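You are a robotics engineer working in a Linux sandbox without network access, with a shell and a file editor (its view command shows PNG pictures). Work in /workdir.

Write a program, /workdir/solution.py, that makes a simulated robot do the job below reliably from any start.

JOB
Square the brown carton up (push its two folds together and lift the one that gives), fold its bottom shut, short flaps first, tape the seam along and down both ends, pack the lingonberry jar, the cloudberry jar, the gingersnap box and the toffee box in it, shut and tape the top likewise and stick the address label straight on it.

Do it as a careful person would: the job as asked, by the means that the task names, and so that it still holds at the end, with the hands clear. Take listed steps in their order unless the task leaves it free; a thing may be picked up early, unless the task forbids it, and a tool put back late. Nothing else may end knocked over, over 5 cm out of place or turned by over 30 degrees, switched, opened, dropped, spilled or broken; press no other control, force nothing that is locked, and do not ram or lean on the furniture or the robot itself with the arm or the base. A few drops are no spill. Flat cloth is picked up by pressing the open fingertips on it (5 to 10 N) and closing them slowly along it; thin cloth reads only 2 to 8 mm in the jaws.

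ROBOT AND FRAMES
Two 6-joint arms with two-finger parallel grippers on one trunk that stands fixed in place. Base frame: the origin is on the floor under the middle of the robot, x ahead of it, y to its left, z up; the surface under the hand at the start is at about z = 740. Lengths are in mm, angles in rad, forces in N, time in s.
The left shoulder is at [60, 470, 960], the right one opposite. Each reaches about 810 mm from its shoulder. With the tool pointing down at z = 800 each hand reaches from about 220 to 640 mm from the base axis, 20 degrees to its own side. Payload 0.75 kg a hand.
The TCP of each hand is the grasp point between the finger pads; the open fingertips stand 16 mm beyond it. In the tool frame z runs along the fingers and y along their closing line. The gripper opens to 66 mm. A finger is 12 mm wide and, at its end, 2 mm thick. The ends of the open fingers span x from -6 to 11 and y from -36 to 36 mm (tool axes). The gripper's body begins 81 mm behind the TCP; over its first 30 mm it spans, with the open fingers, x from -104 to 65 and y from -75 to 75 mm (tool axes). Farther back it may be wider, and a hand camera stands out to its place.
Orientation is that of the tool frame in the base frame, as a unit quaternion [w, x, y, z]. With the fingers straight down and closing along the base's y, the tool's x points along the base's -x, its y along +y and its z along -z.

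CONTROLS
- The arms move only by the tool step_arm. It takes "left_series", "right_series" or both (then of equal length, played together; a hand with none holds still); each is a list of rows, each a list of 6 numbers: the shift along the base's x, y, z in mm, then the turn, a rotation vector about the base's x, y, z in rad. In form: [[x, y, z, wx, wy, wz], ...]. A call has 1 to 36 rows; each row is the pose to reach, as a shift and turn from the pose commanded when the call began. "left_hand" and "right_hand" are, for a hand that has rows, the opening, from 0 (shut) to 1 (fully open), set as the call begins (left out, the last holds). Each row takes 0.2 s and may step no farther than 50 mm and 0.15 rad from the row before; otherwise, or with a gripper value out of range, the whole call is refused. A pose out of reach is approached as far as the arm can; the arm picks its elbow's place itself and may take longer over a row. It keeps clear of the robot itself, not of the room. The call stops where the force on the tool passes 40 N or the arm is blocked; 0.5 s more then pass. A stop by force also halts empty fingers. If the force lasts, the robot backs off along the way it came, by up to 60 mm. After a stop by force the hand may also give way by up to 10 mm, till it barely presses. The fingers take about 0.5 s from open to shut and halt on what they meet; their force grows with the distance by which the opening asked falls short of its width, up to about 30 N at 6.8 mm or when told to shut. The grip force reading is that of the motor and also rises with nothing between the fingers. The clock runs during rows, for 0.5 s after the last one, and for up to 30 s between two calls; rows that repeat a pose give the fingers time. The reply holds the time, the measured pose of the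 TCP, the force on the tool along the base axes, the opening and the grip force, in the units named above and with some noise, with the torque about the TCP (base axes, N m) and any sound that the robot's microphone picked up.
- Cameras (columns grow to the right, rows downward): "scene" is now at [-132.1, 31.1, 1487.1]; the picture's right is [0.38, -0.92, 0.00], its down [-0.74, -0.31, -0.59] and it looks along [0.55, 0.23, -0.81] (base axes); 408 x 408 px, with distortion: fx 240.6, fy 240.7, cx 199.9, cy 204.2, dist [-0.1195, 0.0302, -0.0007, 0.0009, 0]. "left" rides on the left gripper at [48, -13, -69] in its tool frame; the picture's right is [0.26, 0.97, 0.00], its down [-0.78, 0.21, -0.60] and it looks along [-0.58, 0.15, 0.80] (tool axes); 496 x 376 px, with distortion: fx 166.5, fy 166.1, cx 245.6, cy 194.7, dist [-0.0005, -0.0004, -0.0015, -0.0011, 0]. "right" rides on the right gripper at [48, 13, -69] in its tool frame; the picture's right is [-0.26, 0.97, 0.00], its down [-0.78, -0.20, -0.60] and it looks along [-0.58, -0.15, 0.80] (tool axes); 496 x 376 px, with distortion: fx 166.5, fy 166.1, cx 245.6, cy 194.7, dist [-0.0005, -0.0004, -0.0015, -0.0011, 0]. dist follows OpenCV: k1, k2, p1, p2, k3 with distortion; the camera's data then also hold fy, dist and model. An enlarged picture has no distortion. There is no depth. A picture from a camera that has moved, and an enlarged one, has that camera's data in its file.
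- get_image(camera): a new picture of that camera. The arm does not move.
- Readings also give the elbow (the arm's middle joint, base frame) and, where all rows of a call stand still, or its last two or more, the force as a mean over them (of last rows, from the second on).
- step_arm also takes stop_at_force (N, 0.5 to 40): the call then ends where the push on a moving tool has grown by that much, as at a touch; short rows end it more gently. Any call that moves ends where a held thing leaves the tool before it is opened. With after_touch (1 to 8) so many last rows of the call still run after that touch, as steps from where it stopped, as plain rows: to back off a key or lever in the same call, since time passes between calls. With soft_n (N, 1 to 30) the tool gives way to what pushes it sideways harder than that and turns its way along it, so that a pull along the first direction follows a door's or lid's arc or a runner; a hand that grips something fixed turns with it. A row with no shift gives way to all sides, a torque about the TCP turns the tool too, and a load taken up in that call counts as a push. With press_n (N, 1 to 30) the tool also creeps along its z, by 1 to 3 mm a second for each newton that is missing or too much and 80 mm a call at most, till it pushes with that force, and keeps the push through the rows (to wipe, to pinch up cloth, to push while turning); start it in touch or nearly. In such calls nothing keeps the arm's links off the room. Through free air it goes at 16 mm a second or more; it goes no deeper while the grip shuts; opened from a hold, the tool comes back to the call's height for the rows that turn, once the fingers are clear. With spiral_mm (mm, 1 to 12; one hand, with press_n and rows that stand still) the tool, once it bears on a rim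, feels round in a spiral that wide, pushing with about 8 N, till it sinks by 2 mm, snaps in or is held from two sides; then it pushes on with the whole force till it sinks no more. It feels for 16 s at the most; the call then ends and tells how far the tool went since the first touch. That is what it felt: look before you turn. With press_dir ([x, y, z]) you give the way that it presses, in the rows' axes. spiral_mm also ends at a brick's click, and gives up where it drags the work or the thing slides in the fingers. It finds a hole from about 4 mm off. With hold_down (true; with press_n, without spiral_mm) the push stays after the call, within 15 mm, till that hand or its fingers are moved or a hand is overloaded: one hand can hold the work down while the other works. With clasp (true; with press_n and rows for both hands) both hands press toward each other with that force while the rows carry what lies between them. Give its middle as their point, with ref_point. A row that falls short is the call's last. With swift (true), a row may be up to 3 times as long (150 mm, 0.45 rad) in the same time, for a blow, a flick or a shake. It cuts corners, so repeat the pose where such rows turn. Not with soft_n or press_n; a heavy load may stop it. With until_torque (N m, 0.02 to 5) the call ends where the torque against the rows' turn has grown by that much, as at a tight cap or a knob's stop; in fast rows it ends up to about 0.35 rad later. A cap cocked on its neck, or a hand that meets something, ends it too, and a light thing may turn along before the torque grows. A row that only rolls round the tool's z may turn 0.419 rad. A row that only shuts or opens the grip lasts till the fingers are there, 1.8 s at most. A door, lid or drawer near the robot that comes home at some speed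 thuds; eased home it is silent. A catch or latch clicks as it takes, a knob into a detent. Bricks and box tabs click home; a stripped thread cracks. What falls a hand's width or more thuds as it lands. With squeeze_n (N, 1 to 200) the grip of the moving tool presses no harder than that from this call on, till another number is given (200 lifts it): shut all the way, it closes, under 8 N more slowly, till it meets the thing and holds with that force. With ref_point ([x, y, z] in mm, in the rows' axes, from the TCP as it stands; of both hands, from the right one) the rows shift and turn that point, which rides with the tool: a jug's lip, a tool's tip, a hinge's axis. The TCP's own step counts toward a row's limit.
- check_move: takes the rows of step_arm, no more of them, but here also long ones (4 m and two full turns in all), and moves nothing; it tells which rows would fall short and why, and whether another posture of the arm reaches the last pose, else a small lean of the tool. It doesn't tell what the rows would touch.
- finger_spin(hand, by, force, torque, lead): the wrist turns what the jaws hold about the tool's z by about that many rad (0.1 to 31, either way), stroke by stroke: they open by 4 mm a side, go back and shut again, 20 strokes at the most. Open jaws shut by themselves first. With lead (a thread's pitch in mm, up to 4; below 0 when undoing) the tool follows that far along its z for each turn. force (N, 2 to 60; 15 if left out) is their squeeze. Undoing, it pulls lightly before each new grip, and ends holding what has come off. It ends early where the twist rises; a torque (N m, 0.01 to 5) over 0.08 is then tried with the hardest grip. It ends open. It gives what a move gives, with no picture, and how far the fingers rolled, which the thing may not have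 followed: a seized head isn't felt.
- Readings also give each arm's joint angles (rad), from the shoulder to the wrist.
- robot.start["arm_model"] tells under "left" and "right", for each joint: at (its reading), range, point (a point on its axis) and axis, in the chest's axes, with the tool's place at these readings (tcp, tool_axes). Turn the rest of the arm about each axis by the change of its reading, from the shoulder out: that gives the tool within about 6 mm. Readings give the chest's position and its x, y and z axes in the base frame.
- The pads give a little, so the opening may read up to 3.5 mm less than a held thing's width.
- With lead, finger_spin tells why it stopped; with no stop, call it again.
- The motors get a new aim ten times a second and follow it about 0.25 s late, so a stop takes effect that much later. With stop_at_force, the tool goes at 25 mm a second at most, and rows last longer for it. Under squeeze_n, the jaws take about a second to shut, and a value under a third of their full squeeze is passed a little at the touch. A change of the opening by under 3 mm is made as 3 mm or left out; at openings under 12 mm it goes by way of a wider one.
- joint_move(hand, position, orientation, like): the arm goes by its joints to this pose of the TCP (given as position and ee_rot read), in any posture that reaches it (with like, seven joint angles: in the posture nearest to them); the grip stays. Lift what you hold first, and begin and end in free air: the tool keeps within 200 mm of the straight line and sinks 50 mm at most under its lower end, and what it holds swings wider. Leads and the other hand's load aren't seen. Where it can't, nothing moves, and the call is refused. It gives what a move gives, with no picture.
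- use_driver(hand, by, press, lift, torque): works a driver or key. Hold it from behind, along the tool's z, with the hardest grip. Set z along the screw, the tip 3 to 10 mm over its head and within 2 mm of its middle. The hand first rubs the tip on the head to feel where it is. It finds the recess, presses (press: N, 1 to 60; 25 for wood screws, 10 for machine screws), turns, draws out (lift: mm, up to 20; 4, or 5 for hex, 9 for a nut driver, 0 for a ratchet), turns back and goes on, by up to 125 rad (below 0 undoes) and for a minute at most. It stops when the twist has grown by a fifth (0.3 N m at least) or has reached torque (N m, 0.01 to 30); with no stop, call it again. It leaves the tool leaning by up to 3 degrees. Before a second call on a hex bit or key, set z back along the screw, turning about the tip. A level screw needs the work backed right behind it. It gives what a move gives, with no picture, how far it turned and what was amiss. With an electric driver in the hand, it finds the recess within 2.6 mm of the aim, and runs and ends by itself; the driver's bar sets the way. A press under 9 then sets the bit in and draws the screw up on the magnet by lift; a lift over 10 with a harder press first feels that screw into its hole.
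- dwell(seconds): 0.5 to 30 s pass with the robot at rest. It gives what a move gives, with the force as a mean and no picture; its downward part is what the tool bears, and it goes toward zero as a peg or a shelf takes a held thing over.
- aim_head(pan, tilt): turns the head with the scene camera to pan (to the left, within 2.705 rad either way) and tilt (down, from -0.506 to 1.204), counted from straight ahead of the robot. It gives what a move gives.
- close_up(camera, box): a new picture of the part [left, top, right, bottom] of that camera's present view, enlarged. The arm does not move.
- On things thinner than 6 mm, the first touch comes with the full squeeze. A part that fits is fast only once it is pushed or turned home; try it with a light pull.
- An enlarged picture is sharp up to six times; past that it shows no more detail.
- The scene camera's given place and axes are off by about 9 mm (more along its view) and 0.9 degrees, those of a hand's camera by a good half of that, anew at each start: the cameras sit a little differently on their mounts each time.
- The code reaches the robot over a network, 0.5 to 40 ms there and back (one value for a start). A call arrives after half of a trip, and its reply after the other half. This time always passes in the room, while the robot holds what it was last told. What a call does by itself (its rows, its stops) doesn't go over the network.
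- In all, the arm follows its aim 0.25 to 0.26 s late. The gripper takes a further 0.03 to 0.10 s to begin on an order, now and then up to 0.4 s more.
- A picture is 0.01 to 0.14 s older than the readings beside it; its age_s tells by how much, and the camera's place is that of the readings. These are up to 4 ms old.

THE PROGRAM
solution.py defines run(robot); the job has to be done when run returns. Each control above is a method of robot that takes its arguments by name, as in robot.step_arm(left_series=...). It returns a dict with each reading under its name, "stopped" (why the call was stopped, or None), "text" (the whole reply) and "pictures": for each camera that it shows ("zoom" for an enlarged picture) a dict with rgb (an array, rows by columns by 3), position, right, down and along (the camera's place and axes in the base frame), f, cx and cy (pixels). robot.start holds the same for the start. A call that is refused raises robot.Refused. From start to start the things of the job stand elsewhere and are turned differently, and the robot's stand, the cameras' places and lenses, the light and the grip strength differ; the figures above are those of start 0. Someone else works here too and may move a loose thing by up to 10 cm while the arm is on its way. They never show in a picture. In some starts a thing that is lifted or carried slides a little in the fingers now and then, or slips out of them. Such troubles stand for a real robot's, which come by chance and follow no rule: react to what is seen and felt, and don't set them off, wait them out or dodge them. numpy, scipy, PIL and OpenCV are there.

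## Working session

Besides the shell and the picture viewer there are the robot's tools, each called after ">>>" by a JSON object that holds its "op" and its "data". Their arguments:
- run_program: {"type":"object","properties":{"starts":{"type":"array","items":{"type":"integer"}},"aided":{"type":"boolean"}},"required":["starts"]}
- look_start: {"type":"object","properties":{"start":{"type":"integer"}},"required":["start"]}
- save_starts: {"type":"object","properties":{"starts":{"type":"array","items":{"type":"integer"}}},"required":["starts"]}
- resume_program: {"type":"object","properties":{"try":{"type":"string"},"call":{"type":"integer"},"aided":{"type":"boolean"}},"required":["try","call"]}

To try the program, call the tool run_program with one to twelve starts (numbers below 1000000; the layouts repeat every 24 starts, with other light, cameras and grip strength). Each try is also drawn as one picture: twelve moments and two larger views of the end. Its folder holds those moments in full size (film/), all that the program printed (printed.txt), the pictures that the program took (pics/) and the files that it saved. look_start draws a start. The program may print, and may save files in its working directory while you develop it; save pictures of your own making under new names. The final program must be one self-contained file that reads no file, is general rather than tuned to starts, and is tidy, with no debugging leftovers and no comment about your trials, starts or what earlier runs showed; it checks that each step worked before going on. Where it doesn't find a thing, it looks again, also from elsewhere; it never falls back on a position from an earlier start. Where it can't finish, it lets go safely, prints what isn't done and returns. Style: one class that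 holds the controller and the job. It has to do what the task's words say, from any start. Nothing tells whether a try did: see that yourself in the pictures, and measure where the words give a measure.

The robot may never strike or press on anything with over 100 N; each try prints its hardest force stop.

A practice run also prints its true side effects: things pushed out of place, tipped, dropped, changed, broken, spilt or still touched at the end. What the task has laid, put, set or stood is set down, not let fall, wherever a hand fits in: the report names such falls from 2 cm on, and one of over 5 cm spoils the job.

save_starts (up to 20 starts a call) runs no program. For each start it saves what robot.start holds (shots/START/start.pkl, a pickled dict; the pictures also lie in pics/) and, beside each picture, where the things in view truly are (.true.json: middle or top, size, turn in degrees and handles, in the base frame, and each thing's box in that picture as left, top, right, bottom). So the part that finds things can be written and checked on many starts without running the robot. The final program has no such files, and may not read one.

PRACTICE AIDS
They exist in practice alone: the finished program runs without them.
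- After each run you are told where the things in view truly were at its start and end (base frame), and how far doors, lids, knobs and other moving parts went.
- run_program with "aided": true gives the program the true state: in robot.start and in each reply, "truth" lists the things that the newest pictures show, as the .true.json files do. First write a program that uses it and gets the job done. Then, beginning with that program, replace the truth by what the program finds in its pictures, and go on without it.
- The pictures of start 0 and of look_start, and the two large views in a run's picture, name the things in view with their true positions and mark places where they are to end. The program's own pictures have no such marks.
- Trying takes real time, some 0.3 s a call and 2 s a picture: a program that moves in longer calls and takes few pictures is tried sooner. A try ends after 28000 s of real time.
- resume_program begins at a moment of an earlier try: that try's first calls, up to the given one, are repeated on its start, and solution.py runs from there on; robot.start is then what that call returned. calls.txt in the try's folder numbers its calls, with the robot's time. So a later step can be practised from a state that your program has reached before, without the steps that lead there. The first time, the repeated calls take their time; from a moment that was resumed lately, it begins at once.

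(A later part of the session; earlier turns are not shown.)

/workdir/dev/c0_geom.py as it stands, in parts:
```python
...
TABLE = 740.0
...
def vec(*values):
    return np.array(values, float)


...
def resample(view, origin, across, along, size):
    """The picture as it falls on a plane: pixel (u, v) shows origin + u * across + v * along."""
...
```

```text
truly, at the end (base frame, mm): brown carton middle [407.0, -109.0, 742.0], turned -109.0 degrees; lingonberry jar middle [386.0, 222.0, 781.0], turned -89.0 degrees; brown carton inside top [365.0, -94.0, 813.0], turned -109.0 degrees; cloudberry jar middle [388.0, 112.0, 781.0], turned -89.0 degrees; gingersnap box middle [299.0, 220.0, 768.0], turned -89.0 degrees; toffee box middle [301.0, 110.0, 765.0], turned -89.0 degrees; address label middle [518.0, 107.0, 815.0], turned -86.0 degrees; blue tape gun middle [432.0, -458.0, 769.0], turned 12.0 degrees; brown carton right wall middle [351.0, -270.0, 744.0], turned to 2.0 degrees (shut 90.0, open 0.0); brown carton right top flap middle [429.0, -297.0, 744.0], turned to -0.0 degrees (shut 90.0, open 0.0); brown carton back wall middle [361.0, -241.0, 751.0], turned to 178.0 degrees (shut 90.0, open 0.0); brown carton right bottom flap middle [273.0, -243.0, 744.0], turned to -0.0 degrees (shut 90.0, open 0.0); brown carton back top flap middle [443.0, -269.0, 751.0], turned to 0.0 degrees (shut 90.0, open 0.0)
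truly, parts that move: brown carton back wall turns from 90 (shut) to 0 (open) degrees: 178 at the start, 178 to 178 on the way, 178 at the end; brown carton left wall turns from 90 (shut) to 0 (open) degrees: 2 at the start, 2 to 2 on the way, 2 at the end; brown carton front bottom flap turns from 90 (shut) to 0 (open) degrees: 0 at the start, 0 to 0 on the way, 0 at the end; brown carton back bottom flap turns from 90 (shut) to 0 (open) degrees: 0 at the start, 0 to 0 on the way, 0 at the end; brown carton left bottom flap turns from 90 (shut) to 0 (open) degrees: 0 at the start, 0 to 0 on the way, 0 at the end; brown carton front top flap turns from 90 (shut) to 0 (open) degrees: 0 at the start, 0 to 0 on the way, 0 at the end; brown carton back top flap turns from 90 (shut) to 0 (open) degrees: 0 at the start, 0 to 0 on the way, 0 at the end; brown carton left top flap turns from 90 (shut) to 0 (open) degrees: 0 at the start, 0 to 0 on the way, 0 at the end

start 100: the program ran to its end; ended at 5 s after 7 calls; force stops 0; side effects: none; picture: runs/047_start100/film.png
truly, at the start (base frame, mm): brown carton middle [468.0, 2.0, 742.0], turned -96.0 degrees; lingonberry jar middle [381.0, 371.0, 781.0], turned -86.0 degrees; brown carton inside top [423.0, 6.0, 813.0], turned -96.0 degrees; cloudberry jar middle [389.0, 261.0, 781.0], turned -86.0 degrees; gingersnap box middle [294.0, 364.0, 768.0], turned -86.0 degrees; toffee box middle [303.0, 255.0, 765.0], turned -86.0 degrees; address label middle [507.0, 249.0, 815.0], turned -78.0 degrees; brown carton left bottom flap middle [389.0, 41.0, 748.0], turned to 0.0 degrees (shut 90.0, open 0.0); brown carton front bottom flap middle [382.0, 11.0, 742.0], turned to 0.0 degrees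 (shut 90.0, open 0.0); brown carton back bottom flap middle [366.0, -128.0, 751.0], turned to 0.0 degrees (shut 90.0, open 0.0); brown carton left wall middle [471.0, 31.0, 748.0], turned to 2.0 degrees (shut 90.0, open 0.0); brown carton back wall middle [452.0, -138.0, 751.0], turned to 178.0 degrees (shut 90.0, open 0.0); preserve board middle [343.0, 313.0, 744.0], turned -86.0 degrees; brown carton left top flap middle [553.0, 22.0, 748.0], turned to 0.0 degrees (shut 90.0, open 0.0); brown carton front top flap middle [553.0, -8.0, 742.0], turned to 0.0 degrees (shut 90.0, open 0.0); brown carton back top flap middle [538.0, -147.0, 751.0], turned to 0.0 degrees (shut 90.0, open 0.0)
truly, at the end (base frame, mm): brown carton middle [468.0, 2.0, 742.0], turned -96.0 degrees; lingonberry jar middle [381.0, 371.0, 781.0], turned -86.0 degrees; brown carton inside top [423.0, 6.0, 813.0], turned -96.0 degrees; cloudberry jar middle [389.0, 261.0, 781.0], turned -86.0 degrees; gingersnap box middle [294.0, 364.0, 768.0], turned -86.0 degrees; toffee box middle [303.0, 255.0, 765.0], turned -86.0 degrees; address label middle [507.0, 249.0, 815.0], turned -78.0 degrees; blue tape gun middle [404.0, -357.0, 769.0], turned 1.0 degrees; preserve board middle [343.0, 313.0, 744.0], turned -86.0 degrees
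truly, parts that move: brown carton left bottom flap turns from 90 (shut) to 0 (open) degrees: 0 at the start, 0 to 0 on the way, 0 at the end; brown carton front bottom flap turns from 90 (shut) to 0 (open) degrees: 0 at the start, 0 to 0 on the way, 0 at the end; brown carton back bottom flap turns from 90 (shut) to 0 (open) degrees: 0 at the start, 0 to 0 on the way, 0 at the end; brown carton left wall turns from 90 (shut) to 0 (open) degrees: 2 at the start, 2 to 2 on the way, 2 at the end; brown carton back wall turns from 90 (shut) to 0 (open) degrees: 178 at the start, 178 to 178 on the way, 178 at the end; brown carton left top flap turns from 90 (shut) to 0 (open) degrees: 0 at the start, 0 to 0 on the way, 0 at the end; brown carton front top flap turns from 90 (shut) to 0 (open) degrees: 0 at the start, 0 to 0 on the way, 0 at the end; brown carton back top flap turns from 90 (shut) to 0 (open) degrees: 0 at the start, 0 to 0 on the way, 0 at the end

start 101: the program ran to its end; ended at 5 s after 7 calls; force stops 0; side effects: none; picture: runs/047_start101/film.png
truly, at the start (base frame, mm): brown carton middle [440.0, -160.0, 742.0], turned -99.0 degrees; lingonberry jar middle [428.0, 331.0, 781.0], turned -86.0 degrees; brown carton inside top [396.0, -153.0, 813.0], turned -99.0 degrees; cloudberry jar middle [435.0, 221.0, 781.0], turned -86.0 degrees; gingersnap box middle [342.0, 325.0, 768.0], turned -86.0 degrees; toffee box middle [349.0, 215.0, 765.0], turned -86.0 degrees; address label middle [534.0, 130.0, 815.0], turned -90.0 degrees; brown carton left bottom flap middle [363.0, -117.0, 748.0], turned to 0.0 degrees (shut 90.0, open 0.0); brown carton front bottom flap middle [355.0, -147.0, 742.0], turned to 0.0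 degrees (shut 90.0, open 0.0); preserve board middle [390.0, 273.0, 744.0], turned -86.0 degrees; brown carton left wall middle [445.0, -130.0, 748.0], turned to 2.0 degrees (shut 90.0, open 0.0); brown carton left top flap middle [526.0, -142.0, 748.0], turned to 0.0 degrees (shut 90.0, open 0.0); label feeder middle [560.0, 130.0, 777.0], turned -90.0 degrees; brown carton back bottom flap middle [334.0, -285.0, 751.0], turned to 0.0 degrees (shut 90.0, open 0.0); brown carton front top flap middle [526.0, -173.0, 742.0], turned to 0.0 degrees (shut 90.0, open 0.0); brown carton back wall middle [419.0, -298.0, 751.0], turned to 178.0 degrees (shut 90.0, open 0.0)
truly, at the end (base frame, mm): brown carton middle [440.0, -160.0, 742.0], turned -99.0 degrees; lingonberry jar middle [428.0, 331.0, 781.0], turned -86.0 degrees; brown carton inside top [396.0, -153.0, 813.0], turned -99.0 degrees; cloudberry jar middle [435.0, 221.0, 781.0], turned -86.0 degrees; gingersnap box middle [342.0, 325.0, 768.0], turned -86.0 degrees; toffee box middle [349.0, 215.0, 765.0], turned -86.0 degrees; address label middle [534.0, 130.0, 815.0], turned -90.0 degrees; blue tape gun middle [430.0, -510.0, 769.0], turned 5.0 degrees; brown carton right bottom flap middle [333.0, -315.0, 744.0], turned to -0.0 degrees (shut 90.0, open 0.0); brown carton right wall middle [415.0, -328.0, 744.0], turned to 2.0 degrees (shut 90.0, open 0.0); brown carton back bottom flap middle [334.0, -285.0, 751.0], turned to 0.0 degrees (shut 90.0, open 0.0); brown carton back wall middle [419.0, -298.0, 751.0], turned to 178.0 degrees (shut 90.0, open 0.0); preserve board middle [390.0, 273.0, 744.0], turned -86.0 degrees; brown carton back top flap middle [505.0, -311.0, 751.0], turned to 0.0 degrees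 (shut 90.0, open 0.0)
truly, parts that move: brown carton left bottom flap turns from 90 (shut) to 0 (open) degrees: 0 at the start, 0 to 0 on the way, 0 at the end; brown carton front bottom flap turns from 90 (shut) to 0 (open) degrees: 0 at the start, 0 to 0 on the way, 0 at the end; brown carton left wall turns from 90 (shut) to 0 (open) degrees: 2 at the start, 2 to 2 on the way, 2 at the end; brown carton left top flap turns from 90 (shut) to 0 (open) degrees: 0 at the start, 0 to 0 on the way, 0 at the end; brown carton back bottom flap turns from 90 (shut) to 0 (open) degrees: 0 at the start, 0 to 0 on the way, 0 at the end; brown carton front top flap turns from 90 (shut) to 0 (open) degrees: 0 at the start, 0 to 0 on the way, 0 at the end; brown carton back wall turns from 90 (shut) to 0 (open) degrees: 178 at the start, 178 to 178 on the way, 178 at the end; brown carton back top flap turns from 90 (shut) to 0 (open) degrees: 0 at the start, 0 to 0 on the way, 0 at the end

start 102: the program ran to its end; ended at 4 s after 7 calls; force stops 0; side effects: none; picture: runs/047_start102/film.png
truly, at the start (base frame, mm): brown carton middle [388.0, -152.0, 742.0], turned -80.0 degrees; lingonberry jar middle [379.0, 193.0, 781.0], turned -87.0 degrees; brown carton inside top [344.0, -160.0, 813.0], turned -80.0 degrees; cloudberry jar middle [385.0, 83.0, 781.0], turned -87.0 degrees; gingersnap box middle [292.0, 188.0, 768.0], turned -87.0 degrees; toffee box middle [298.0, 78.0, 765.0], turned -87.0 degrees; address label middle [517.0, 141.0, 815.0], turned -111.0 degrees; preserve board middle [340.0, 136.0, 744.0], turned -87.0 degrees; label feeder middle [542.0, 131.0, 777.0], turned -111.0 degrees; brown carton back wall middle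 [413.0, -290.0, 751.0], turned to 178.0 degrees (shut 90.0, open 0.0); brown carton back bottom flap middle [328.0, -305.0, 751.0], turned to 0.0 degrees (shut 90.0, open 0.0); brown carton left wall middle [383.0, -123.0, 748.0], turned to 2.0 degrees (shut 90.0, open 0.0); brown carton left bottom flap middle [302.0, -137.0, 748.0], turned to 0.0 degrees (shut 90.0, open 0.0); brown carton front bottom flap middle [303.0, -168.0, 742.0], turned to 0.0 degrees (shut 90.0, open 0.0); brown carton back top flap middle [498.0, -274.0, 751.0], turned to 0.0 degrees (shut 90.0, open 0.0); brown carton left top flap middle [464.0, -108.0, 748.0], turned to 0.0 degrees (shut 90.0, open 0.0)
truly, at the end (base frame, mm): brown carton middle [388.0, -152.0, 742.0], turned -80.0 degrees; lingonberry jar middle [379.0, 193.0, 781.0], turned -87.0 degrees; brown carton inside top [344.0, -160.0, 813.0], turned -80.0 degrees; cloudberry jar middle [385.0, 83.0, 781.0], turned -87.0 degrees; gingersnap box middle [292.0, 188.0, 768.0], turned -87.0 degrees; toffee box middle [298.0, 78.0, 765.0], turned -87.0 degrees; address label middle [517.0, 141.0, 815.0], turned -111.0 degrees; blue tape gun middle [453.0, -546.0, 769.0], turned 10.0 degrees; brown carton back bottom flap middle [328.0, -305.0, 751.0], turned to 0.0 degrees (shut 90.0, open 0.0); brown carton back wall middle [413.0, -290.0, 751.0], turned to 178.0 degrees (shut 90.0, open 0.0)
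truly, parts that move: brown carton back wall turns from 90 (shut) to 0 (open) degrees: 178 at the start, 178 to 178 on the way, 178 at the end; brown carton back bottom flap turns from 90 (shut) to 0 (open) degrees: 0 at the start, 0 to 0 on the way, 0 at the end; brown carton left wall turns from 90 (shut) to 0 (open) degrees: 2 at the start, 2 to 2 on the way, 2 at the end; brown carton left bottom flap turns from 90 (shut) to 0 (open) degrees: 0 at the start, 0 to 0 on the way, 0 at the end; brown carton front bottom flap turns from 90 (shut) to 0 (open) degrees: 0 at the start, 0 to 0 on the way, 0 at the end; brown carton back top flap turns from 90 (shut) to 0 (open) degrees: 0 at the start, 0 to 0 on the way, 0 at the end; brown carton left top flap turns from 90 (shut) to 0 (open) degrees: 0 at the start, 0 to 0 on the way, 0 at the end

start 103: the program ran to its end; ended at 5 s after 7 calls; force stops 0; side effects: none; picture: runs/047_start103/film.png
truly, at the start (base frame, mm): brown carton middle [352.0, -208.0, 742.0], turned -103.0 degrees; lingonberry jar middle [360.0, 133.0, 781.0], turned -94.0 degrees; brown carton inside top [309.0, -198.0, 813.0], turned -103.0 degrees; cloudberry jar middle [352.0, 23.0, 781.0], turned -94.0 degrees; gingersnap box middle [273.0, 139.0, 768.0], turned -94.0 degrees; toffee box middle [265.0, 29.0, 765.0], turned -94.0 degrees; address label middle [467.0, 62.0, 815.0], turned -88.0 degrees; brown carton left wall middle [359.0, -179.0, 748.0], turned to 2.0 degrees (shut 90.0, open 0.0); brown carton left bottom flap middle [278.0, -161.0, 748.0], turned to 0.0 degrees (shut 90.0, open 0.0); brown carton back wall middle [322.0, -344.0, 751.0], turned to 178.0 degrees (shut 90.0, open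 0.0); brown carton left top flap middle [439.0, -196.0, 748.0], turned to 0.0 degrees (shut 90.0, open 0.0); brown carton front bottom flap middle [268.0, -189.0, 742.0], turned to 0.0 degrees (shut 90.0, open 0.0); brown carton front top flap middle [437.0, -227.0, 742.0], turned to 0.0 degrees (shut 90.0, open 0.0); preserve board middle [314.0, 81.0, 744.0], turned -94.0 degrees; brown carton back bottom flap middle [238.0, -326.0, 751.0], turned to 0.0 degrees (shut 90.0, open 0.0); brown carton back top flap middle [406.0, -363.0, 751.0], turned to 0.0 degrees (shut 90.0, open 0.0)
truly, at the end (base frame, mm): brown carton middle [352.0, -208.0, 742.0], turned -103.0 degrees; lingonberry jar middle [360.0, 133.0, 781.0], turned -94.0 degrees; brown carton inside top [309.0, -198.0, 813.0], turned -103.0 degrees; cloudberry jar middle [352.0, 23.0, 781.0], turned -94.0 degrees; gingersnap box middle [273.0, 139.0, 768.0], turned -94.0 degrees; toffee box middle [265.0, 29.0, 765.0], turned -94.0 degrees; address label middle [467.0, 62.0, 815.0], turned -88.0 degrees; blue tape gun middle [380.0, -584.0, 769.0], turned 9.0 degrees; brown carton back wall middle [322.0, -344.0, 751.0], turned to 178.0 degrees (shut 90.0, open 0.0); brown carton back top flap middle [406.0, -363.0, 751.0], turned to 0.0 degrees (shut 90.0, open 0.0); brown carton right bottom flap middle [235.0, -356.0, 744.0], turned to -0.0 degrees (shut 90.0, open 0.0); brown carton back bottom flap middle [238.0, -326.0, 751.0], turned to 0.0 degrees (shut 90.0, open 0.0)
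truly, parts that move: brown carton left wall turns from 90 (shut) to 0 (open) degrees: 2 at the start, 2 to 2 on the way, 2 at the end; brown carton left bottom flap turns from 90 (shut) to 0 (open) degrees: 0 at the start, 0 to 0 on the way, 0 at the end; brown carton back wall turns from 90 (shut) to 0 (open) degrees: 178 at the start, 178 to 178 on the way, 178 at the end; brown carton left top flap turns from 90 (shut) to 0 (open) degrees: 0 at the start, 0 to 0 on the way, 0 at the end; brown carton front bottom flap turns from 90 (shut) to 0 (open) degrees: 0 at the start, 0 to 0 on the way, 0 at the end; brown carton front top flap turns from 90 (shut) to 0 (open) degrees: 0 at the start, 0 to 0 on the way, 0 at the end; brown carton back bottom flap turns from 90 (shut) to 0 (open) degrees: 0 at the start, 0 to 0 on the way, 0 at the end; brown carton back top flap turns from 90 (shut) to 0 (open) degrees: 0 at the start, 0 to 0 on the way, 0 at the end

start 104: the program ran to its end; ended at 4 s after 7 calls; force stops 0; side effects: none; picture: runs/047_start104/film.png
truly, at the start (base frame, mm): lingonberry jar middle [321.0, 153.0, 781.0], turned 87.0 degrees; brown carton inside top [398.0, -134.0, 813.0], turned -89.0 degrees; cloudberry jar middle [327.0, 263.0, 781.0], turned 87.0 degrees; gingersnap box middle [408.0, 148.0, 768.0], turned 87.0 degrees; toffee box middle [414.0, 258.0, 765.0], turned 87.0 degrees; address label middle [518.0, 76.0, 815.0], turned -84.0 degrees; brown carton left bottom flap middle [360.0, -105.0, 748.0], turned to 0.0 degrees (shut 90.0, open 0.0); brown carton front bottom flap middle [356.0, -135.0, 742.0], turned to 0.0 degrees (shut 90.0, open 0.0); brown carton left wall middle [442.0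, -103.0, 748.0], turned to 2.0 degrees (shut 90.0, open 0.0); preserve board middle [366.0, 206.0, 744.0], turned 87.0 degrees; brown carton back bottom flap middle [359.0, -275.0, 751.0], turned to 0.0 degrees (shut 90.0, open 0.0); brown carton left top flap middle [524.0, -102.0, 748.0], turned to 0.0 degrees (shut 90.0, open 0.0); brown carton back wall middle [445.0, -273.0, 751.0], turned to 178.0 degrees (shut 90.0, open 0.0); brown carton front top flap middle [529.0, -132.0, 742.0], turned to 0.0 degrees (shut 90.0, open 0.0); label feeder middle [544.0, 79.0, 777.0], turned -84.0 degrees
truly, at the end (base frame, mm): lingonberry jar middle [321.0, 153.0, 781.0], turned 87.0 degrees; brown carton inside top [398.0, -134.0, 813.0], turned -89.0 degrees; cloudberry jar middle [327.0, 263.0, 781.0], turned 87.0 degrees; gingersnap box middle [408.0, 148.0, 768.0], turned 87.0 degrees; toffee box middle [414.0, 258.0, 765.0], turned 87.0 degrees; address label middle [518.0, 76.0, 815.0], turned -84.0 degrees; blue tape gun middle [427.0, -540.0, 769.0], turned -9.0 degrees; brown carton right bottom flap middle [363.0, -305.0, 744.0], turned to -0.0 degrees (shut 90.0, open 0.0); brown carton back bottom flap middle [359.0, -275.0, 751.0], turned to 0.0 degrees (shut 90.0, open 0.0); brown carton back wall middle [445.0, -273.0, 751.0], turned to 178.0 degrees (shut 90.0, open 0.0)
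truly, parts that move: brown carton left bottom flap turns from 90 (shut) to 0 (open) degrees: 0 at the start, 0 to 0 on the way, 0 at the end; brown carton front bottom flap turns from 90 (shut) to 0 (open) degrees: 0 at the start, 0 to 0 on the way, 0 at the end; brown carton left wall turns from 90 (shut) to 0 (open) degrees: 2 at the start, 2 to 2 on the way, 2 at the end; brown carton back bottom flap turns from 90 (shut) to 0 (open) degrees: 0 at the start, 0 to 0 on the way, 0 at the end; brown carton left top flap turns from 90 (shut) to 0 (open) degrees: 0 at the start, 0 to 0 on the way, 0 at the end; brown carton back wall turns from 90 (shut) to 0 (open) degrees: 178 at the start, 178 to 178 on the way, 178 at the end; brown carton front top flap turns from 90 (shut) to 0 (open) degrees: 0 at the start, 0 to 0 on the way, 0 at the end; brown carton right bottom flap turns from 90 (shut) to 0 (open) degrees: -0 at the start, -0 to -0 on the way, -0 at the end

start 105: the program ran to its end; ended at 4 s after 7 calls; force stops 0; side effects: none; picture: runs/047_start105/film.png
truly, at the start (base frame, mm): brown carton middle [360.0, -170.0, 742.0], turned -90.0 degrees; lingonberry jar middle [289.0, 81.0, 781.0], turned 88.0 degrees; brown carton inside top [315.0, -170.0, 813.0], turned -90.0 degrees; cloudberry jar middle [293.0, 191.0, 781.0], turned 88.0 degrees; gingersnap box middle [376.0, 78.0, 768.0], turned 88.0 degrees; toffee box middle [380.0, 188.0, 765.0], turned 88.0 degrees; address label middle [484.0, 130.0, 815.0], turned -90.0 degrees; brown carton left bottom flap middle [278.0, -140.0, 748.0], turned to 0.0 degrees (shut 90.0, open 0.0); brown carton left wall middle [360.0, -140.0, 748.0], turned to 2.0 degrees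 (shut 90.0, open 0.0); brown carton front bottom flap middle [274.0, -170.0, 742.0], turned to 0.0 degrees (shut 90.0, open 0.0); preserve board middle [333.0, 135.0, 744.0], turned 88.0 degrees; brown carton left top flap middle [442.0, -140.0, 748.0], turned to 0.0 degrees (shut 90.0, open 0.0); brown carton back bottom flap middle [274.0, -310.0, 751.0], turned to 0.0 degrees (shut 90.0, open 0.0); brown carton back wall middle [360.0, -310.0, 751.0], turned to 178.0 degrees (shut 90.0, open 0.0); brown carton front top flap middle [446.0, -170.0, 742.0], turned to 0.0 degrees (shut 90.0, open 0.0); brown carton back top flap middle [446.0, -310.0, 751.0], turned to 0.0 degrees (shut 90.0, open 0.0)
truly, at the end (base frame, mm): brown carton middle [360.0, -170.0, 742.0], turned -90.0 degrees; lingonberry jar middle [289.0, 81.0, 781.0], turned 88.0 degrees; brown carton inside top [315.0, -170.0, 813.0], turned -90.0 degrees; cloudberry jar middle [293.0, 191.0, 781.0], turned 88.0 degrees; gingersnap box middle [376.0, 78.0, 768.0], turned 88.0 degrees; toffee box middle [380.0, 188.0, 765.0], turned 88.0 degrees; address label middle [484.0, 130.0, 815.0], turned -90.0 degrees; blue tape gun middle [380.0, -510.0, 769.0], turned 5.0 degrees; brown carton right bottom flap middle [277.0, -340.0, 744.0], turned to -0.0 degrees (shut 90.0, open 0.0); brown carton back bottom flap middle [274.0, -310.0, 751.0], turned to 0.0 degrees (shut 90.0, open 0.0); brown carton back wall middle [360.0, -310.0, 751.0], turned to 178.0 degrees (shut 90.0, open 0.0); brown carton back top flap middle [446.0, -310.0, 751.0], turned to 0.0 degrees (shut 90.0, open 0.0)
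truly, parts that move: brown carton left bottom flap turns from 90 (shut) to 0 (open) degrees: 0 at the start, 0 to 0 on the way, 0 at the end; brown carton left wall turns from 90 (shut) to 0 (open) degrees: 2 at the start, 2 to 2 on the way, 2 at the end; brown carton front bottom flap turns from 90 (shut) to 0 (open) degrees: 0 at the start, 0 to 0 on the way, 0 at the end; brown carton left top flap turns from 90 (shut) to 0 (open) degrees: 0 at the start, 0 to 0 on the way, 0 at the end; brown carton back bottom flap turns from 90 (shut) to 0 (open) degrees: 0 at the start, 0 to 0 on the way, 0 at the end; brown carton back wall turns from 90 (shut) to 0 (open) degrees: 178 at the start, 178 to 178 on the way, 178 at the end; brown carton front top flap turns from 90 (shut) to 0 (open) degrees: 0 at the start, 0 to 0 on the way, 0 at the end; brown carton back top flap turns from 90 (shut) to 0 (open) degrees: 0 at the start, 0 to 0 on the way, 0 at the end

start 106: the program ran to its end; ended at 5 s after 7 calls; force stops 0; side effects: none; picture: runs/047_start106/film.png
truly, at the start (base frame, mm): brown carton middle [390.0, -224.0, 742.0], turned -64.0 degrees; lingonberry jar middle [351.0, 146.0, 781.0], turned -93.0 degrees; brown carton inside top [350.0, -244.0, 813.0], turned -64.0 degrees; cloudberry jar middle [346.0, 37.0, 781.0], turned -93.0 degrees; gingersnap box middle [264.0, 150.0, 768.0], turned -93.0 degrees; toffee box middle [259.0, 40.0, 765.0], turned -93.0 degrees; address label middle [458.0, 92.0, 815.0], turned -87.0 degrees; brown carton left bottom flap middle [302.0, -234.0, 748.0], turned to 0.0 degrees (shut 90.0, open 0.0); brown carton front bottom flap middle [312.0, -262.0, 742.0], turned to 0.0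 degrees (shut 90.0, open 0.0); brown carton left wall middle [376.0, -197.0, 748.0], turned to 2.0 degrees (shut 90.0, open 0.0); brown carton back bottom flap middle [374.0, -388.0, 751.0], turned to 0.0 degrees (shut 90.0, open 0.0); brown carton back wall middle [452.0, -349.0, 751.0], turned to 178.0 degrees (shut 90.0, open 0.0); brown carton left top flap middle [450.0, -161.0, 748.0], turned to 0.0 degrees (shut 90.0, open 0.0); brown carton front top flap middle [467.0, -186.0, 742.0], turned to 0.0 degrees (shut 90.0, open 0.0); brown carton back top flap middle [529.0, -311.0, 751.0], turned to 0.0 degrees (shut 90.0, open 0.0); preserve board middle [306.0, 93.0, 744.0], turned -93.0 degrees
truly, at the end (base frame, mm): brown carton middle [390.0, -224.0, 742.0], turned -64.0 degrees; lingonberry jar middle [351.0, 146.0, 781.0], turned -93.0 degrees; brown carton inside top [350.0, -244.0, 813.0], turned -64.0 degrees; cloudberry jar middle [346.0, 37.0, 781.0], turned -93.0 degrees; gingersnap box middle [264.0, 150.0, 768.0], turned -93.0 degrees; toffee box middle [259.0, 40.0, 765.0], turned -93.0 degrees; address label middle [458.0, 92.0, 815.0], turned -87.0 degrees; blue tape gun middle [428.0, -595.0, 769.0], turned 5.0 degrees; brown carton back bottom flap middle [374.0, -388.0, 751.0], turned to 0.0 degrees (shut 90.0, open 0.0); brown carton back wall middle [452.0, -349.0, 751.0], turned to 178.0 degrees (shut 90.0, open 0.0); brown carton front bottom flap middle [312.0, -262.0, 742.0], turned to 0.0 degrees (shut 90.0, open 0.0); brown carton left bottom flap middle [302.0, -234.0, 748.0], turned to 0.0 degrees (shut 90.0, open 0.0)
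truly, parts that move: brown carton left bottom flap turns from 90 (shut) to 0 (open) degrees: 0 at the start, 0 to 0 on the way, 0 at the end; brown carton front bottom flap turns from 90 (shut) to 0 (open) degrees: 0 at the start, 0 to 0 on the way, 0 at the end; brown carton left wall turns from 90 (shut) to 0 (open) degrees: 2 at the start, 2 to 2 on the way, 2 at the end; brown carton back bottom flap turns from 90 (shut) to 0 (open) degrees: 0 at the start, 0 to 0 on the way, 0 at the end; brown carton back wall turns from 90 (shut) to 0 (open) degrees: 178 at the start, 178 to 178 on the way, 178 at the end; brown carton left top flap turns from 90 (shut) to 0 (open) degrees: 0 at the start, 0 to 0 on the way, 0 at the end; brown carton front top flap turns from 90 (shut) to 0 (open) degrees: 0 at the start, 0 to 0 on the way, 0 at the end; brown carton back top flap turns from 90 (shut) to 0 (open) degrees: 0 at the start, 0 to 0 on the way, 0 at the end

start 107: the program ran to its end; ended at 4 s after 7 calls; force stops 0; side effects: none; picture: runs/047_start107/film.png
truly, at the start (base frame, mm): brown carton middle [335.0, -137.0, 742.0], turned -113.0 degrees; lingonberry jar middle [312.0, 190.0, 781.0], turned -89.0 degrees; brown carton inside top [294.0, -120.0, 813.0], turned -113.0 degrees; cloudberry jar middle [314.0, 80.0, 781.0], turned -89.0 degrees; gingersnap box middle [225.0, 189.0, 768.0], turned -89.0 degrees; toffee box middle [227.0, 79.0, 765.0], turned -89.0 degrees; address label middle [427.0, 140.0, 815.0], turned -93.0 degrees; brown carton left top flap middle [422.0, -141.0, 748.0], turned to 0.0 degrees (shut 90.0, open 0.0); brown carton front top flap middle [414.0, -171.0, 742.0], turned to 0.0 degrees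 (shut 90.0, open 0.0); brown carton left wall middle [346.0, -109.0, 748.0], turned to 2.0 degrees (shut 90.0, open 0.0); brown carton back top flap middle [360.0, -300.0, 751.0], turned to 0.0 degrees (shut 90.0, open 0.0); brown carton back wall middle [280.0, -266.0, 751.0], turned to 178.0 degrees (shut 90.0, open 0.0); brown carton left bottom flap middle [271.0, -77.0, 748.0], turned to 0.0 degrees (shut 90.0, open 0.0); brown carton front bottom flap middle [255.0, -103.0, 742.0], turned to 0.0 degrees (shut 90.0, open 0.0); brown carton back bottom flap middle [201.0, -232.0, 751.0], turned to 0.0 degrees (shut 90.0, open 0.0); label feeder middle [452.0, 138.0, 777.0], turned -93.0 degrees
truly, at the end (base frame, mm): brown carton middle [335.0, -137.0, 742.0], turned -113.0 degrees; lingonberry jar middle [312.0, 190.0, 781.0], turned -89.0 degrees; brown carton inside top [294.0, -120.0, 813.0], turned -113.0 degrees; cloudberry jar middle [314.0, 80.0, 781.0], turned -89.0 degrees; gingersnap box middle [225.0, 189.0, 768.0], turned -89.0 degrees; toffee box middle [227.0, 79.0, 765.0], turned -89.0 degrees; address label middle [427.0, 140.0, 815.0], turned -93.0 degrees; blue tape gun middle [378.0, -433.0, 769.0], turned 12.0 degrees; brown carton right top flap middle [344.0, -326.0, 744.0], turned to -0.0 degrees (shut 90.0, open 0.0); brown carton back top flap middle [360.0, -300.0, 751.0], turned to 0.0 degrees (shut 90.0, open 0.0); brown carton right wall middle [268.0, -294.0, 744.0], turned to 2.0 degrees (shut 90.0, open 0.0); brown carton back wall middle [280.0, -266.0, 751.0], turned to 178.0 degrees (shut 90.0, open 0.0); yellow t-shirt middle [557.0, -669.0, 781.0], its own corners (two of the hem, then the upper outer ends) [[561.0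, -733.0, 745.0], [561.0, -680.0, 745.0], [660.0, -649.0, 745.0], [481.0, -726.0, 745.0]], the middle of its top edge [568.0, -604.0, 746.0], 18% lying open
truly, parts that move: brown carton left top flap turns from 90 (shut) to 0 (open) degrees: 0 at the start, 0 to 0 on the way, 0 at the end; brown carton front top flap turns from 90 (shut) to 0 (open) degrees: 0 at the start, 0 to 0 on the way, 0 at the end; brown carton left wall turns from 90 (shut) to 0 (open) degrees: 2 at the start, 2 to 2 on the way, 2 at the end; brown carton back top flap turns from 90 (shut) to 0 (open) degrees: 0 at the start, 0 to 0 on the way, 0 at the end; brown carton back wall turns from 90 (shut) to 0 (open) degrees: 178 at the start, 178 to 178 on the way, 178 at the end; brown carton left bottom flap turns from 90 (shut) to 0 (open) degrees: 0 at the start, 0 to 0 on the way, 0 at the end; brown carton front bottom flap turns from 90 (shut) to 0 (open) degrees: 0 at the start, 0 to 0 on the way, 0 at the end; brown carton back bottom flap turns from 90 (shut) to 0 (open) degrees: 0 at the start, 0 to 0 on the way, 0 at the end
```

```bash
ls /workdir/runs | tail -13
```

```text
046_start8
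047_start100
047_start101
047_start102
047_start103
047_start104
047_start105
047_start106
047_start107
047_start96
047_start97
047_start98
047_start99
```

```bash
cd /workdir; for r in 019 020 021; do echo "== $r"; tail -32 runs/${r}_start8/solution.py | grep -n "C(\|Rr(2" | head -8; head -14 runs/${r}_start8/printed.txt | cut -c1-210; done; echo; head -16 runs/024_start8/printed.txt | cut -c1-170; cat dev/e7.py | head -30
```

```text
== 019
16:        if b.pose('left')[0][2]>850: b.swing_to({'left':L(-115,100),'right':Rr(255,100)},{'left':66,'right':66})
17:        b.follow({'left':[L(-113,12)],'right':[Rr(252,20)]})
18:        b.follow({'left':[L(-113,a),L(-105,a)],'right':[Rr(250,c),Rr(246,c)]},stride=6); b.settle('right',within=.6); b.show(*HANDS)
19:        b.follow({'left':[L(-99,a)],'right':[Rr(237,c)]},stride=3)
20:        b.follow({'right':[Rr(236,c+22)]},stride=4)
23:            ok=b.follow({'right':[Rr(236-3*k,c+22)],'left':[L(-99+k,a)]},stride=4); b.picture('scene')
27:        b.follow({'right':[Rr(238,c+10),Rr(242,c+2),Rr(255,c+2),Rr(255,20)],'left':[L(-100,a),L(-103,a),L(-112,a+3),L(-113,15)]},stride=6)
31:            b.follow({'right':[Rr(255,50),Rr(120,50),Rr(120,10),Rr(120,50),Rr(255,50)]})
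16  l p [395.2 -53.9 759.6] lag [-4.2 -0.8 -4.5] rot [ 0.2  0.3 -0.1] F [-4. 12. 10.] w 65.9 0.1
16  r p [ 401.2 -423.1  758.8] lag [ 2.7 -0.5  0.5] rot [-0.2 -0.4  0.1] F [10. -1. -6.] w 65.9 0.1
try 62 -1 55 9
   0 lag [-5.5 -1.4 -4.5] [0.2 6.  3.7] F 16.1 -9.1 t 2.0 747.0
   1 lag [-7.1 -2.8 -4.4] [-0.2  8.3  3. ] F 21.5 -13.0 t 2.0 747.0
   2 lag [-8.1 -3.8 -4.5] [-0.3 11.4  3. ] F 23.7 -13.8 t 2.0 747.0
   3 lag [-9.8 -5.2 -5.1] [-1.8 13.4  2.6] F 24.3 -17.3 t 2.5 747.0
   4 lag [-9.4 -6.4 -4.4] [-2.4 14.7  2. ] F 25.1 -18.6 t 9.9 743.0
28  l p [400.8 -58.3 759.5] lag [-9.4 -6.4 -4.4] rot [-0.3  0.7 -0. ] F [-11.  25.  11.] w 65.9 0.0
28  r p [ 405.6 -416.2  779.3] lag [-2.4 14.7  2. ] rot [1.2 0.8 0.5] F [ 11. -19.  -6.] w 65.9 0.0
30  33s ([394.0, -170.0, 742.0], -88.0, 0) baBF=0 baTF=0 baW=178 frBF=0 frTF=0 leBF=0 leTF=0 leW=2
36  l p [394.6 -55.8 759.9] lag [-4.5 -1.  -4.8] rot [ 0.2  0.2 -0.4] F [-8. 14.  5.] w 65.9 0.1
36  r p [ 403.5 -424.8  762.6] lag [-0.6 -0.8 -0.3] rot [-0.   0.3 -0.3] F [-0. -0. -8.] w 65.9 0.1
try 62 -1 55 12
== 020
6:    b.swing_to({'left':L(-112,100,62),'right':Rr(252,100)},{'left':66,'right':66})
7:    b.follow({'left':[L(-110,12,62)],'right':[Rr(250,20)]})
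8:    b.follow({'left':[L(-110,0,62),L(-97,0,62)],'right':[Rr(248,9),Rr(243,9)]},stride=6); b.show(*HANDS)
9:    b.follow({'right':[C(2,5),C(10,6)]},stride=3)
11:        ok=b.follow({'right':[C(10,i)]},stride=3,rest=2); b.picture('scene')
15:    b.follow({'right':[C(t,np.interp(t,[10,35,60],[i,7,2])) for t in T],'left':[L(-97-np.interp(t,[45,88],[0,5]),1,np.interp(t,[30,80],[62,42])) for t in T]},stride=12); b.show(*HANDS)
17:    b.follow({'right':[C(70,0),C(50,-5),C(40,-30)]}); b.snap(W(70,0,50),520,'rel1'); b.cs(); b.dump('rel1')
13  l p [393.5 -58.6 760.6] lag [-2.3  0.3 -1.3] rot [ 0.2  0.3 -0.3] F [-10.  14.   5.] w 65.9 0.0
13  r p [ 406.4 -425.5  759.4] lag [-2.5  0.6 -0.8] rot [0.1 0.4 0. ] F [ 6. -2.  0.] w 65.9 0.0
   14 lag [-6.1 -3.4  0.1] [-2.4  9.2  2.2] F 14.4 -12.5 t 2.0
   18 lag [-7.4 -4.  -0.3] [-3.6 12.5  2.1] F 14.0 -16.1 t 2.0
   22 lag [-9.1 -5.2 -0.2] [-4.4 13.7  2.7] F 10.7 -17.4 t 8.3
21  l p [395.2 -47.5 759. ] lag [-4.3 -2.7  0.9] rot [-0.2  0.3 -0.5] F [ 9. -9. -6.] w 65.9 0.0
21  r p [ 401.1 -287.3  897.5] lag [-2.   2.4 -3.9] rot [-0.2  0.6  0.2] F [-10.  -5.   6.] w 65.9 0.2
22  31s ([390.0, -165.0, 745.0], -88.0, 2) baBF=0 baW=93 frTF=0 leBF=0 leTF=0 leW=86 riBF=0 riTF=0 riW=86
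24  34s ([389.0, -165.0, 744.0], -88.0, 1) baBF=0 baW=148 frBF=0 frTF=0 leBF=0 leTF=0 leW=31 riBF=0
saved rel1 at call 24
26  l p [393.1 -47.9 759.9] lag [-2.2 -2.3 -0. ] rot [-0.2  0.2 -0.4] F [ 5. -5. -6.] w 65.9 0.2
26  r p [ 404.7 -345.   808.2] lag [-1.6  1.8  0.6] rot [ 0.1 -0.  -0. ] F [ 4. -1.  4.] w 43.9 0.0
27  40s ([389.0, -164.0, 744.0], -88.0, 2) baBF=0 baTF=0 baW=148 frBF=0 frTF=0 leBF=0 leTF=0 leW=31 riBF=0
28  l p [403.3 -39.3 759.3] lag [-12.4 -10.9   0.6] rot [-0.5  0.3 -1.3] F [ 4. 11.  0.] w 65.9 0.0
== 021
13:    b.swing_to({'left':L(-112,100,62),'right':Rr(252,100)},{'left':66,'right':66})
14:    b.follow({'left':[L(-110,12,62)],'right':[Rr(250,20)]})
15:    b.follow({'left':[L(-110,0,62),L(-97,0,62)],'right':[Rr(248,9),Rr(243,9)]},stride=6); b.show(*HANDS)
16:    b.follow({'right':[C(2,5),C(10,6)]},stride=3)
18:        ok=b.follow({'right':[C(10,i)]},stride=3,rest=2); ang(i)
21:    b.follow({'right':[C(t,np.interp(t,[10,35,60],[i,7,2])) for t in T],'left':[L(-97-np.interp(t,[45,88],[0,5]),1,np.interp(t,[30,80],[62,35])) for t in T]},stride=12); ang('80')
24:        b.follow({'right':[C(u,2) for u in np.arange(t,20,-8)]+[C(20,-10)]},stride=15); ang('rel')
27:        b.follow({'right':[C(u0,-15)]+[C(u,3) for u in np.linspace(u0,t,10)]},stride=12); ang('up')
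13  l p [392.7 -56.9 759.5] lag [-1.6 -1.3 -0.3] rot [ 0.   0.2 -0.2] F [-11.  16.   6.] w 65.9 0.0
13  r p [ 407.  -426.4  760.2] lag [-3.   1.5 -1.5] rot [ 0.1  0.4 -0.2] F [ 6. -2.  1.] w 65.9 0.0
16 18 t 8.2 1 lag [-5.7 -3.8 -0.1] [-2.1 11.2  2.7]
18 80 t 77.9 2 lag [-5.  -3.   0.7] [-1.1  4.  -1.8]
saved t80 at call 18
20 rel t 26.2 0 lag [-5.1 -2.8  0.5] [-0.  -0.9  2.1]
22 up t 26.4 0 lag [-4.7 -2.7  0.3] [0.9 0.8 3.4]
24 rel t 26.4 0 lag [-4.7 -2.7  0.3] [-1.   0.   1.1]
26 up t 26.5 0 lag [-4.5 -3.   1.5] [0.1 1.3 2.8]
28 held t 26.5 0 lag [-4.1 -2.9  1.4] [-4.  -0.9 -2.1]
30 rel t 26.5 0 lag [-4.1 -2.9  1.4] [-1.   0.3  1.6]
32 up t 26.5 0 lag [-4.1 -2.9  1.4] [0.6 1.5 1.4]
35 rel t 26.5 0 lag [-4.1 -2.9  1.4] [-0.1  0.2  1.8]
37 up t 26.5 0 lag [-4.1 -2.9  1.4] [0.1 1.2 1.8]

20 90 t 90.5 2 lag [-4.9 -3.3  1.3] [-1.6  0.3 -4. ]
22 100 t 101.4 2 lag [-4.2 -2.1  0.7] [-1.6 -1.9 -5.6]
24 110 t 112.6 2 lag [-3.6 -1.   0.2] [-1.7 -1.  -1.8]
26 120 t 118.1 7 lag [ 0.5 -2.3  9.2] [-2.8  1.4 -1. ]
29 130 t 128.5 16 lag [-1.5 -3.4  7.7] [-1.3  1.4  0.6]
31 140 t 135.0 22 lag [-2.8 -5.6 12.4] [-2.8  4.5  0.3]
33 148 t 135.0 26 lag [ -7.  -13.4  18.8] [-6.9 13.7  0.6]
36 133 t 131.8 19 lag [-2.3 -3.5  5.1] [-1.7  2.7  4. ]
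38 118 t 118.9 8 lag [-0.4 -1.5  3. ] [-0.1  0.4  3.6]
40 103 t 105.7 2 lag [-1.  -0.4  0.8] [-0.9  0.1  3. ]
42 88 t 90.5 2 lag [-2.1 -1.8  1.1] [-0.8 -0.3  3. ]
44 rel t 86.4 0 lag [1.  0.4 3.7] [-0.  -0.2  4. ]
47 later t 86.4 0 lag [-0.7 -0.5 -1.9] [-1.8  1.3 -1.7]
saved sq at call 47
tcp=lambda tip,R:(tip-14*R[:,2],R)
def run(robot):
    b=B(robot); b.park(*HANDS); b.call('aim_head',pan=-0.5,tilt=0.85)
    b.picture('scene')
    # stiffness
    P=vec(400,20,TABLE); R=tool(-30,80); P=vec(450,380,TABLE)
    b.swing_to({'left':tcp(P+60*UP,R)},{'left':0}); b.move('left',*tcp(P+6*UP,R)); b.show('left')
    for k in range(7):
        b.shift('left',-2*UP,rest=2); b.show('left')
    b.move('left',*tcp(P+20*UP,R)); b.show('left')
    b.move('left',*tcp(P+3*UP,R)); b.show('left')
    for k in range(2):
        b.play({'left':[b.aim['left']]*5},press_n=5,press_dir=[0,0,-1]); b.show('left',tag='press')
    b.play({'left':[b.aim['left']]*3}); b.show('left',tag='after')
    b.shift('left',30*UP); b.show('left',tag='up'); b.resync('left'); b.shift('left',30*UP); b.show('left',tag='up2')
    b.park('left')
    g=b.truth['blue tape gun']; print(g); G=vec(*g['centre']); Rg=rz(g['yaw']); R=tool(g['yaw'])
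    H=G+Rg@vec(-38,-18,-3)
    b.swing_to({'right':(H+120*UP,R)},{'right':45}); b.move('right',H+40*UP); b.settle('right'); b.picture('right'); b.move('right',H); b.show('right')
    b.grip({'right':0},5); b.show('right'); b.snap(G,350,'grip'); print(b.truth['blue tape gun'])
    b.dump('grip')
    b.shift('right',100*UP,stride=10,rest=3); b.show('right'); b.snap(G+100*UP,350,'lift'); print(b.truth['blue tape gun']); print(b.reading['right_wrist_torque'])
    b.picture('right')
    b.call('dwell',seconds=3); print(b.truth['blue tape gun'])
    b.swing_to({'right':(vec(450,-330,1000),tool(60,0,180))},pace=.6); b.show('right');b.snap(vec(450,-330,950),400,'vert'); print(b.truth['blue tape gun']); b.picture('right')
    b.dump('vert')
```

```bash
cd /workdir/dev; cat > sv.py <<'EOF'
import pickle,glob,sys
from c0_geom import *
def load(s): return pickle.load(open(glob.glob(f'/workdir/runs/*_start{s}/survey.pkl')[0],'rb'))
if __name__=='__main__':
    ims=[]
    for s in range(96,108):
        d=load(s); m=np.zeros((260,520,3),np.uint8)
        for v in [d['ov']]+d['tiles']:
            p=resample(v,vec(900,700,TABLE),vec(0,-3,0),vec(-3,0,0),(520,260)); k=cv2.erode(p.max(2),np.ones((3,3)))>0; m[k]=p[k]
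        ims.append(m); T=d['truth']
        print(s,d['tiles'][0]['rgb'].shape,[(k,T[k].get('centre'),T[k].get('yaw'),T[k].get('size')) for k in T if 'leaf' in k or 'tub' in k])
    cv2.imwrite('/workdir/pics/m.png',np.vstack([np.hstack(ims[r*3:r*3+3]) for r in range(4)])[...,::-1])
EOF
python3 sv.py
```

```text
96 (408, 408, 3) [('washing tub', [570.0, -577.0, 775.0], 0.0, [270.0, 170.0, 70.0])]
97 (408, 408, 3) []
98 (408, 408, 3) []
99 (408, 408, 3) []
100 (408, 408, 3) []
101 (408, 408, 3) []
102 (408, 408, 3) []
103 (408, 408, 3) []
104 (408, 408, 3) []
105 (408, 408, 3) []
106 (408, 408, 3) []
107 (408, 408, 3) []
```

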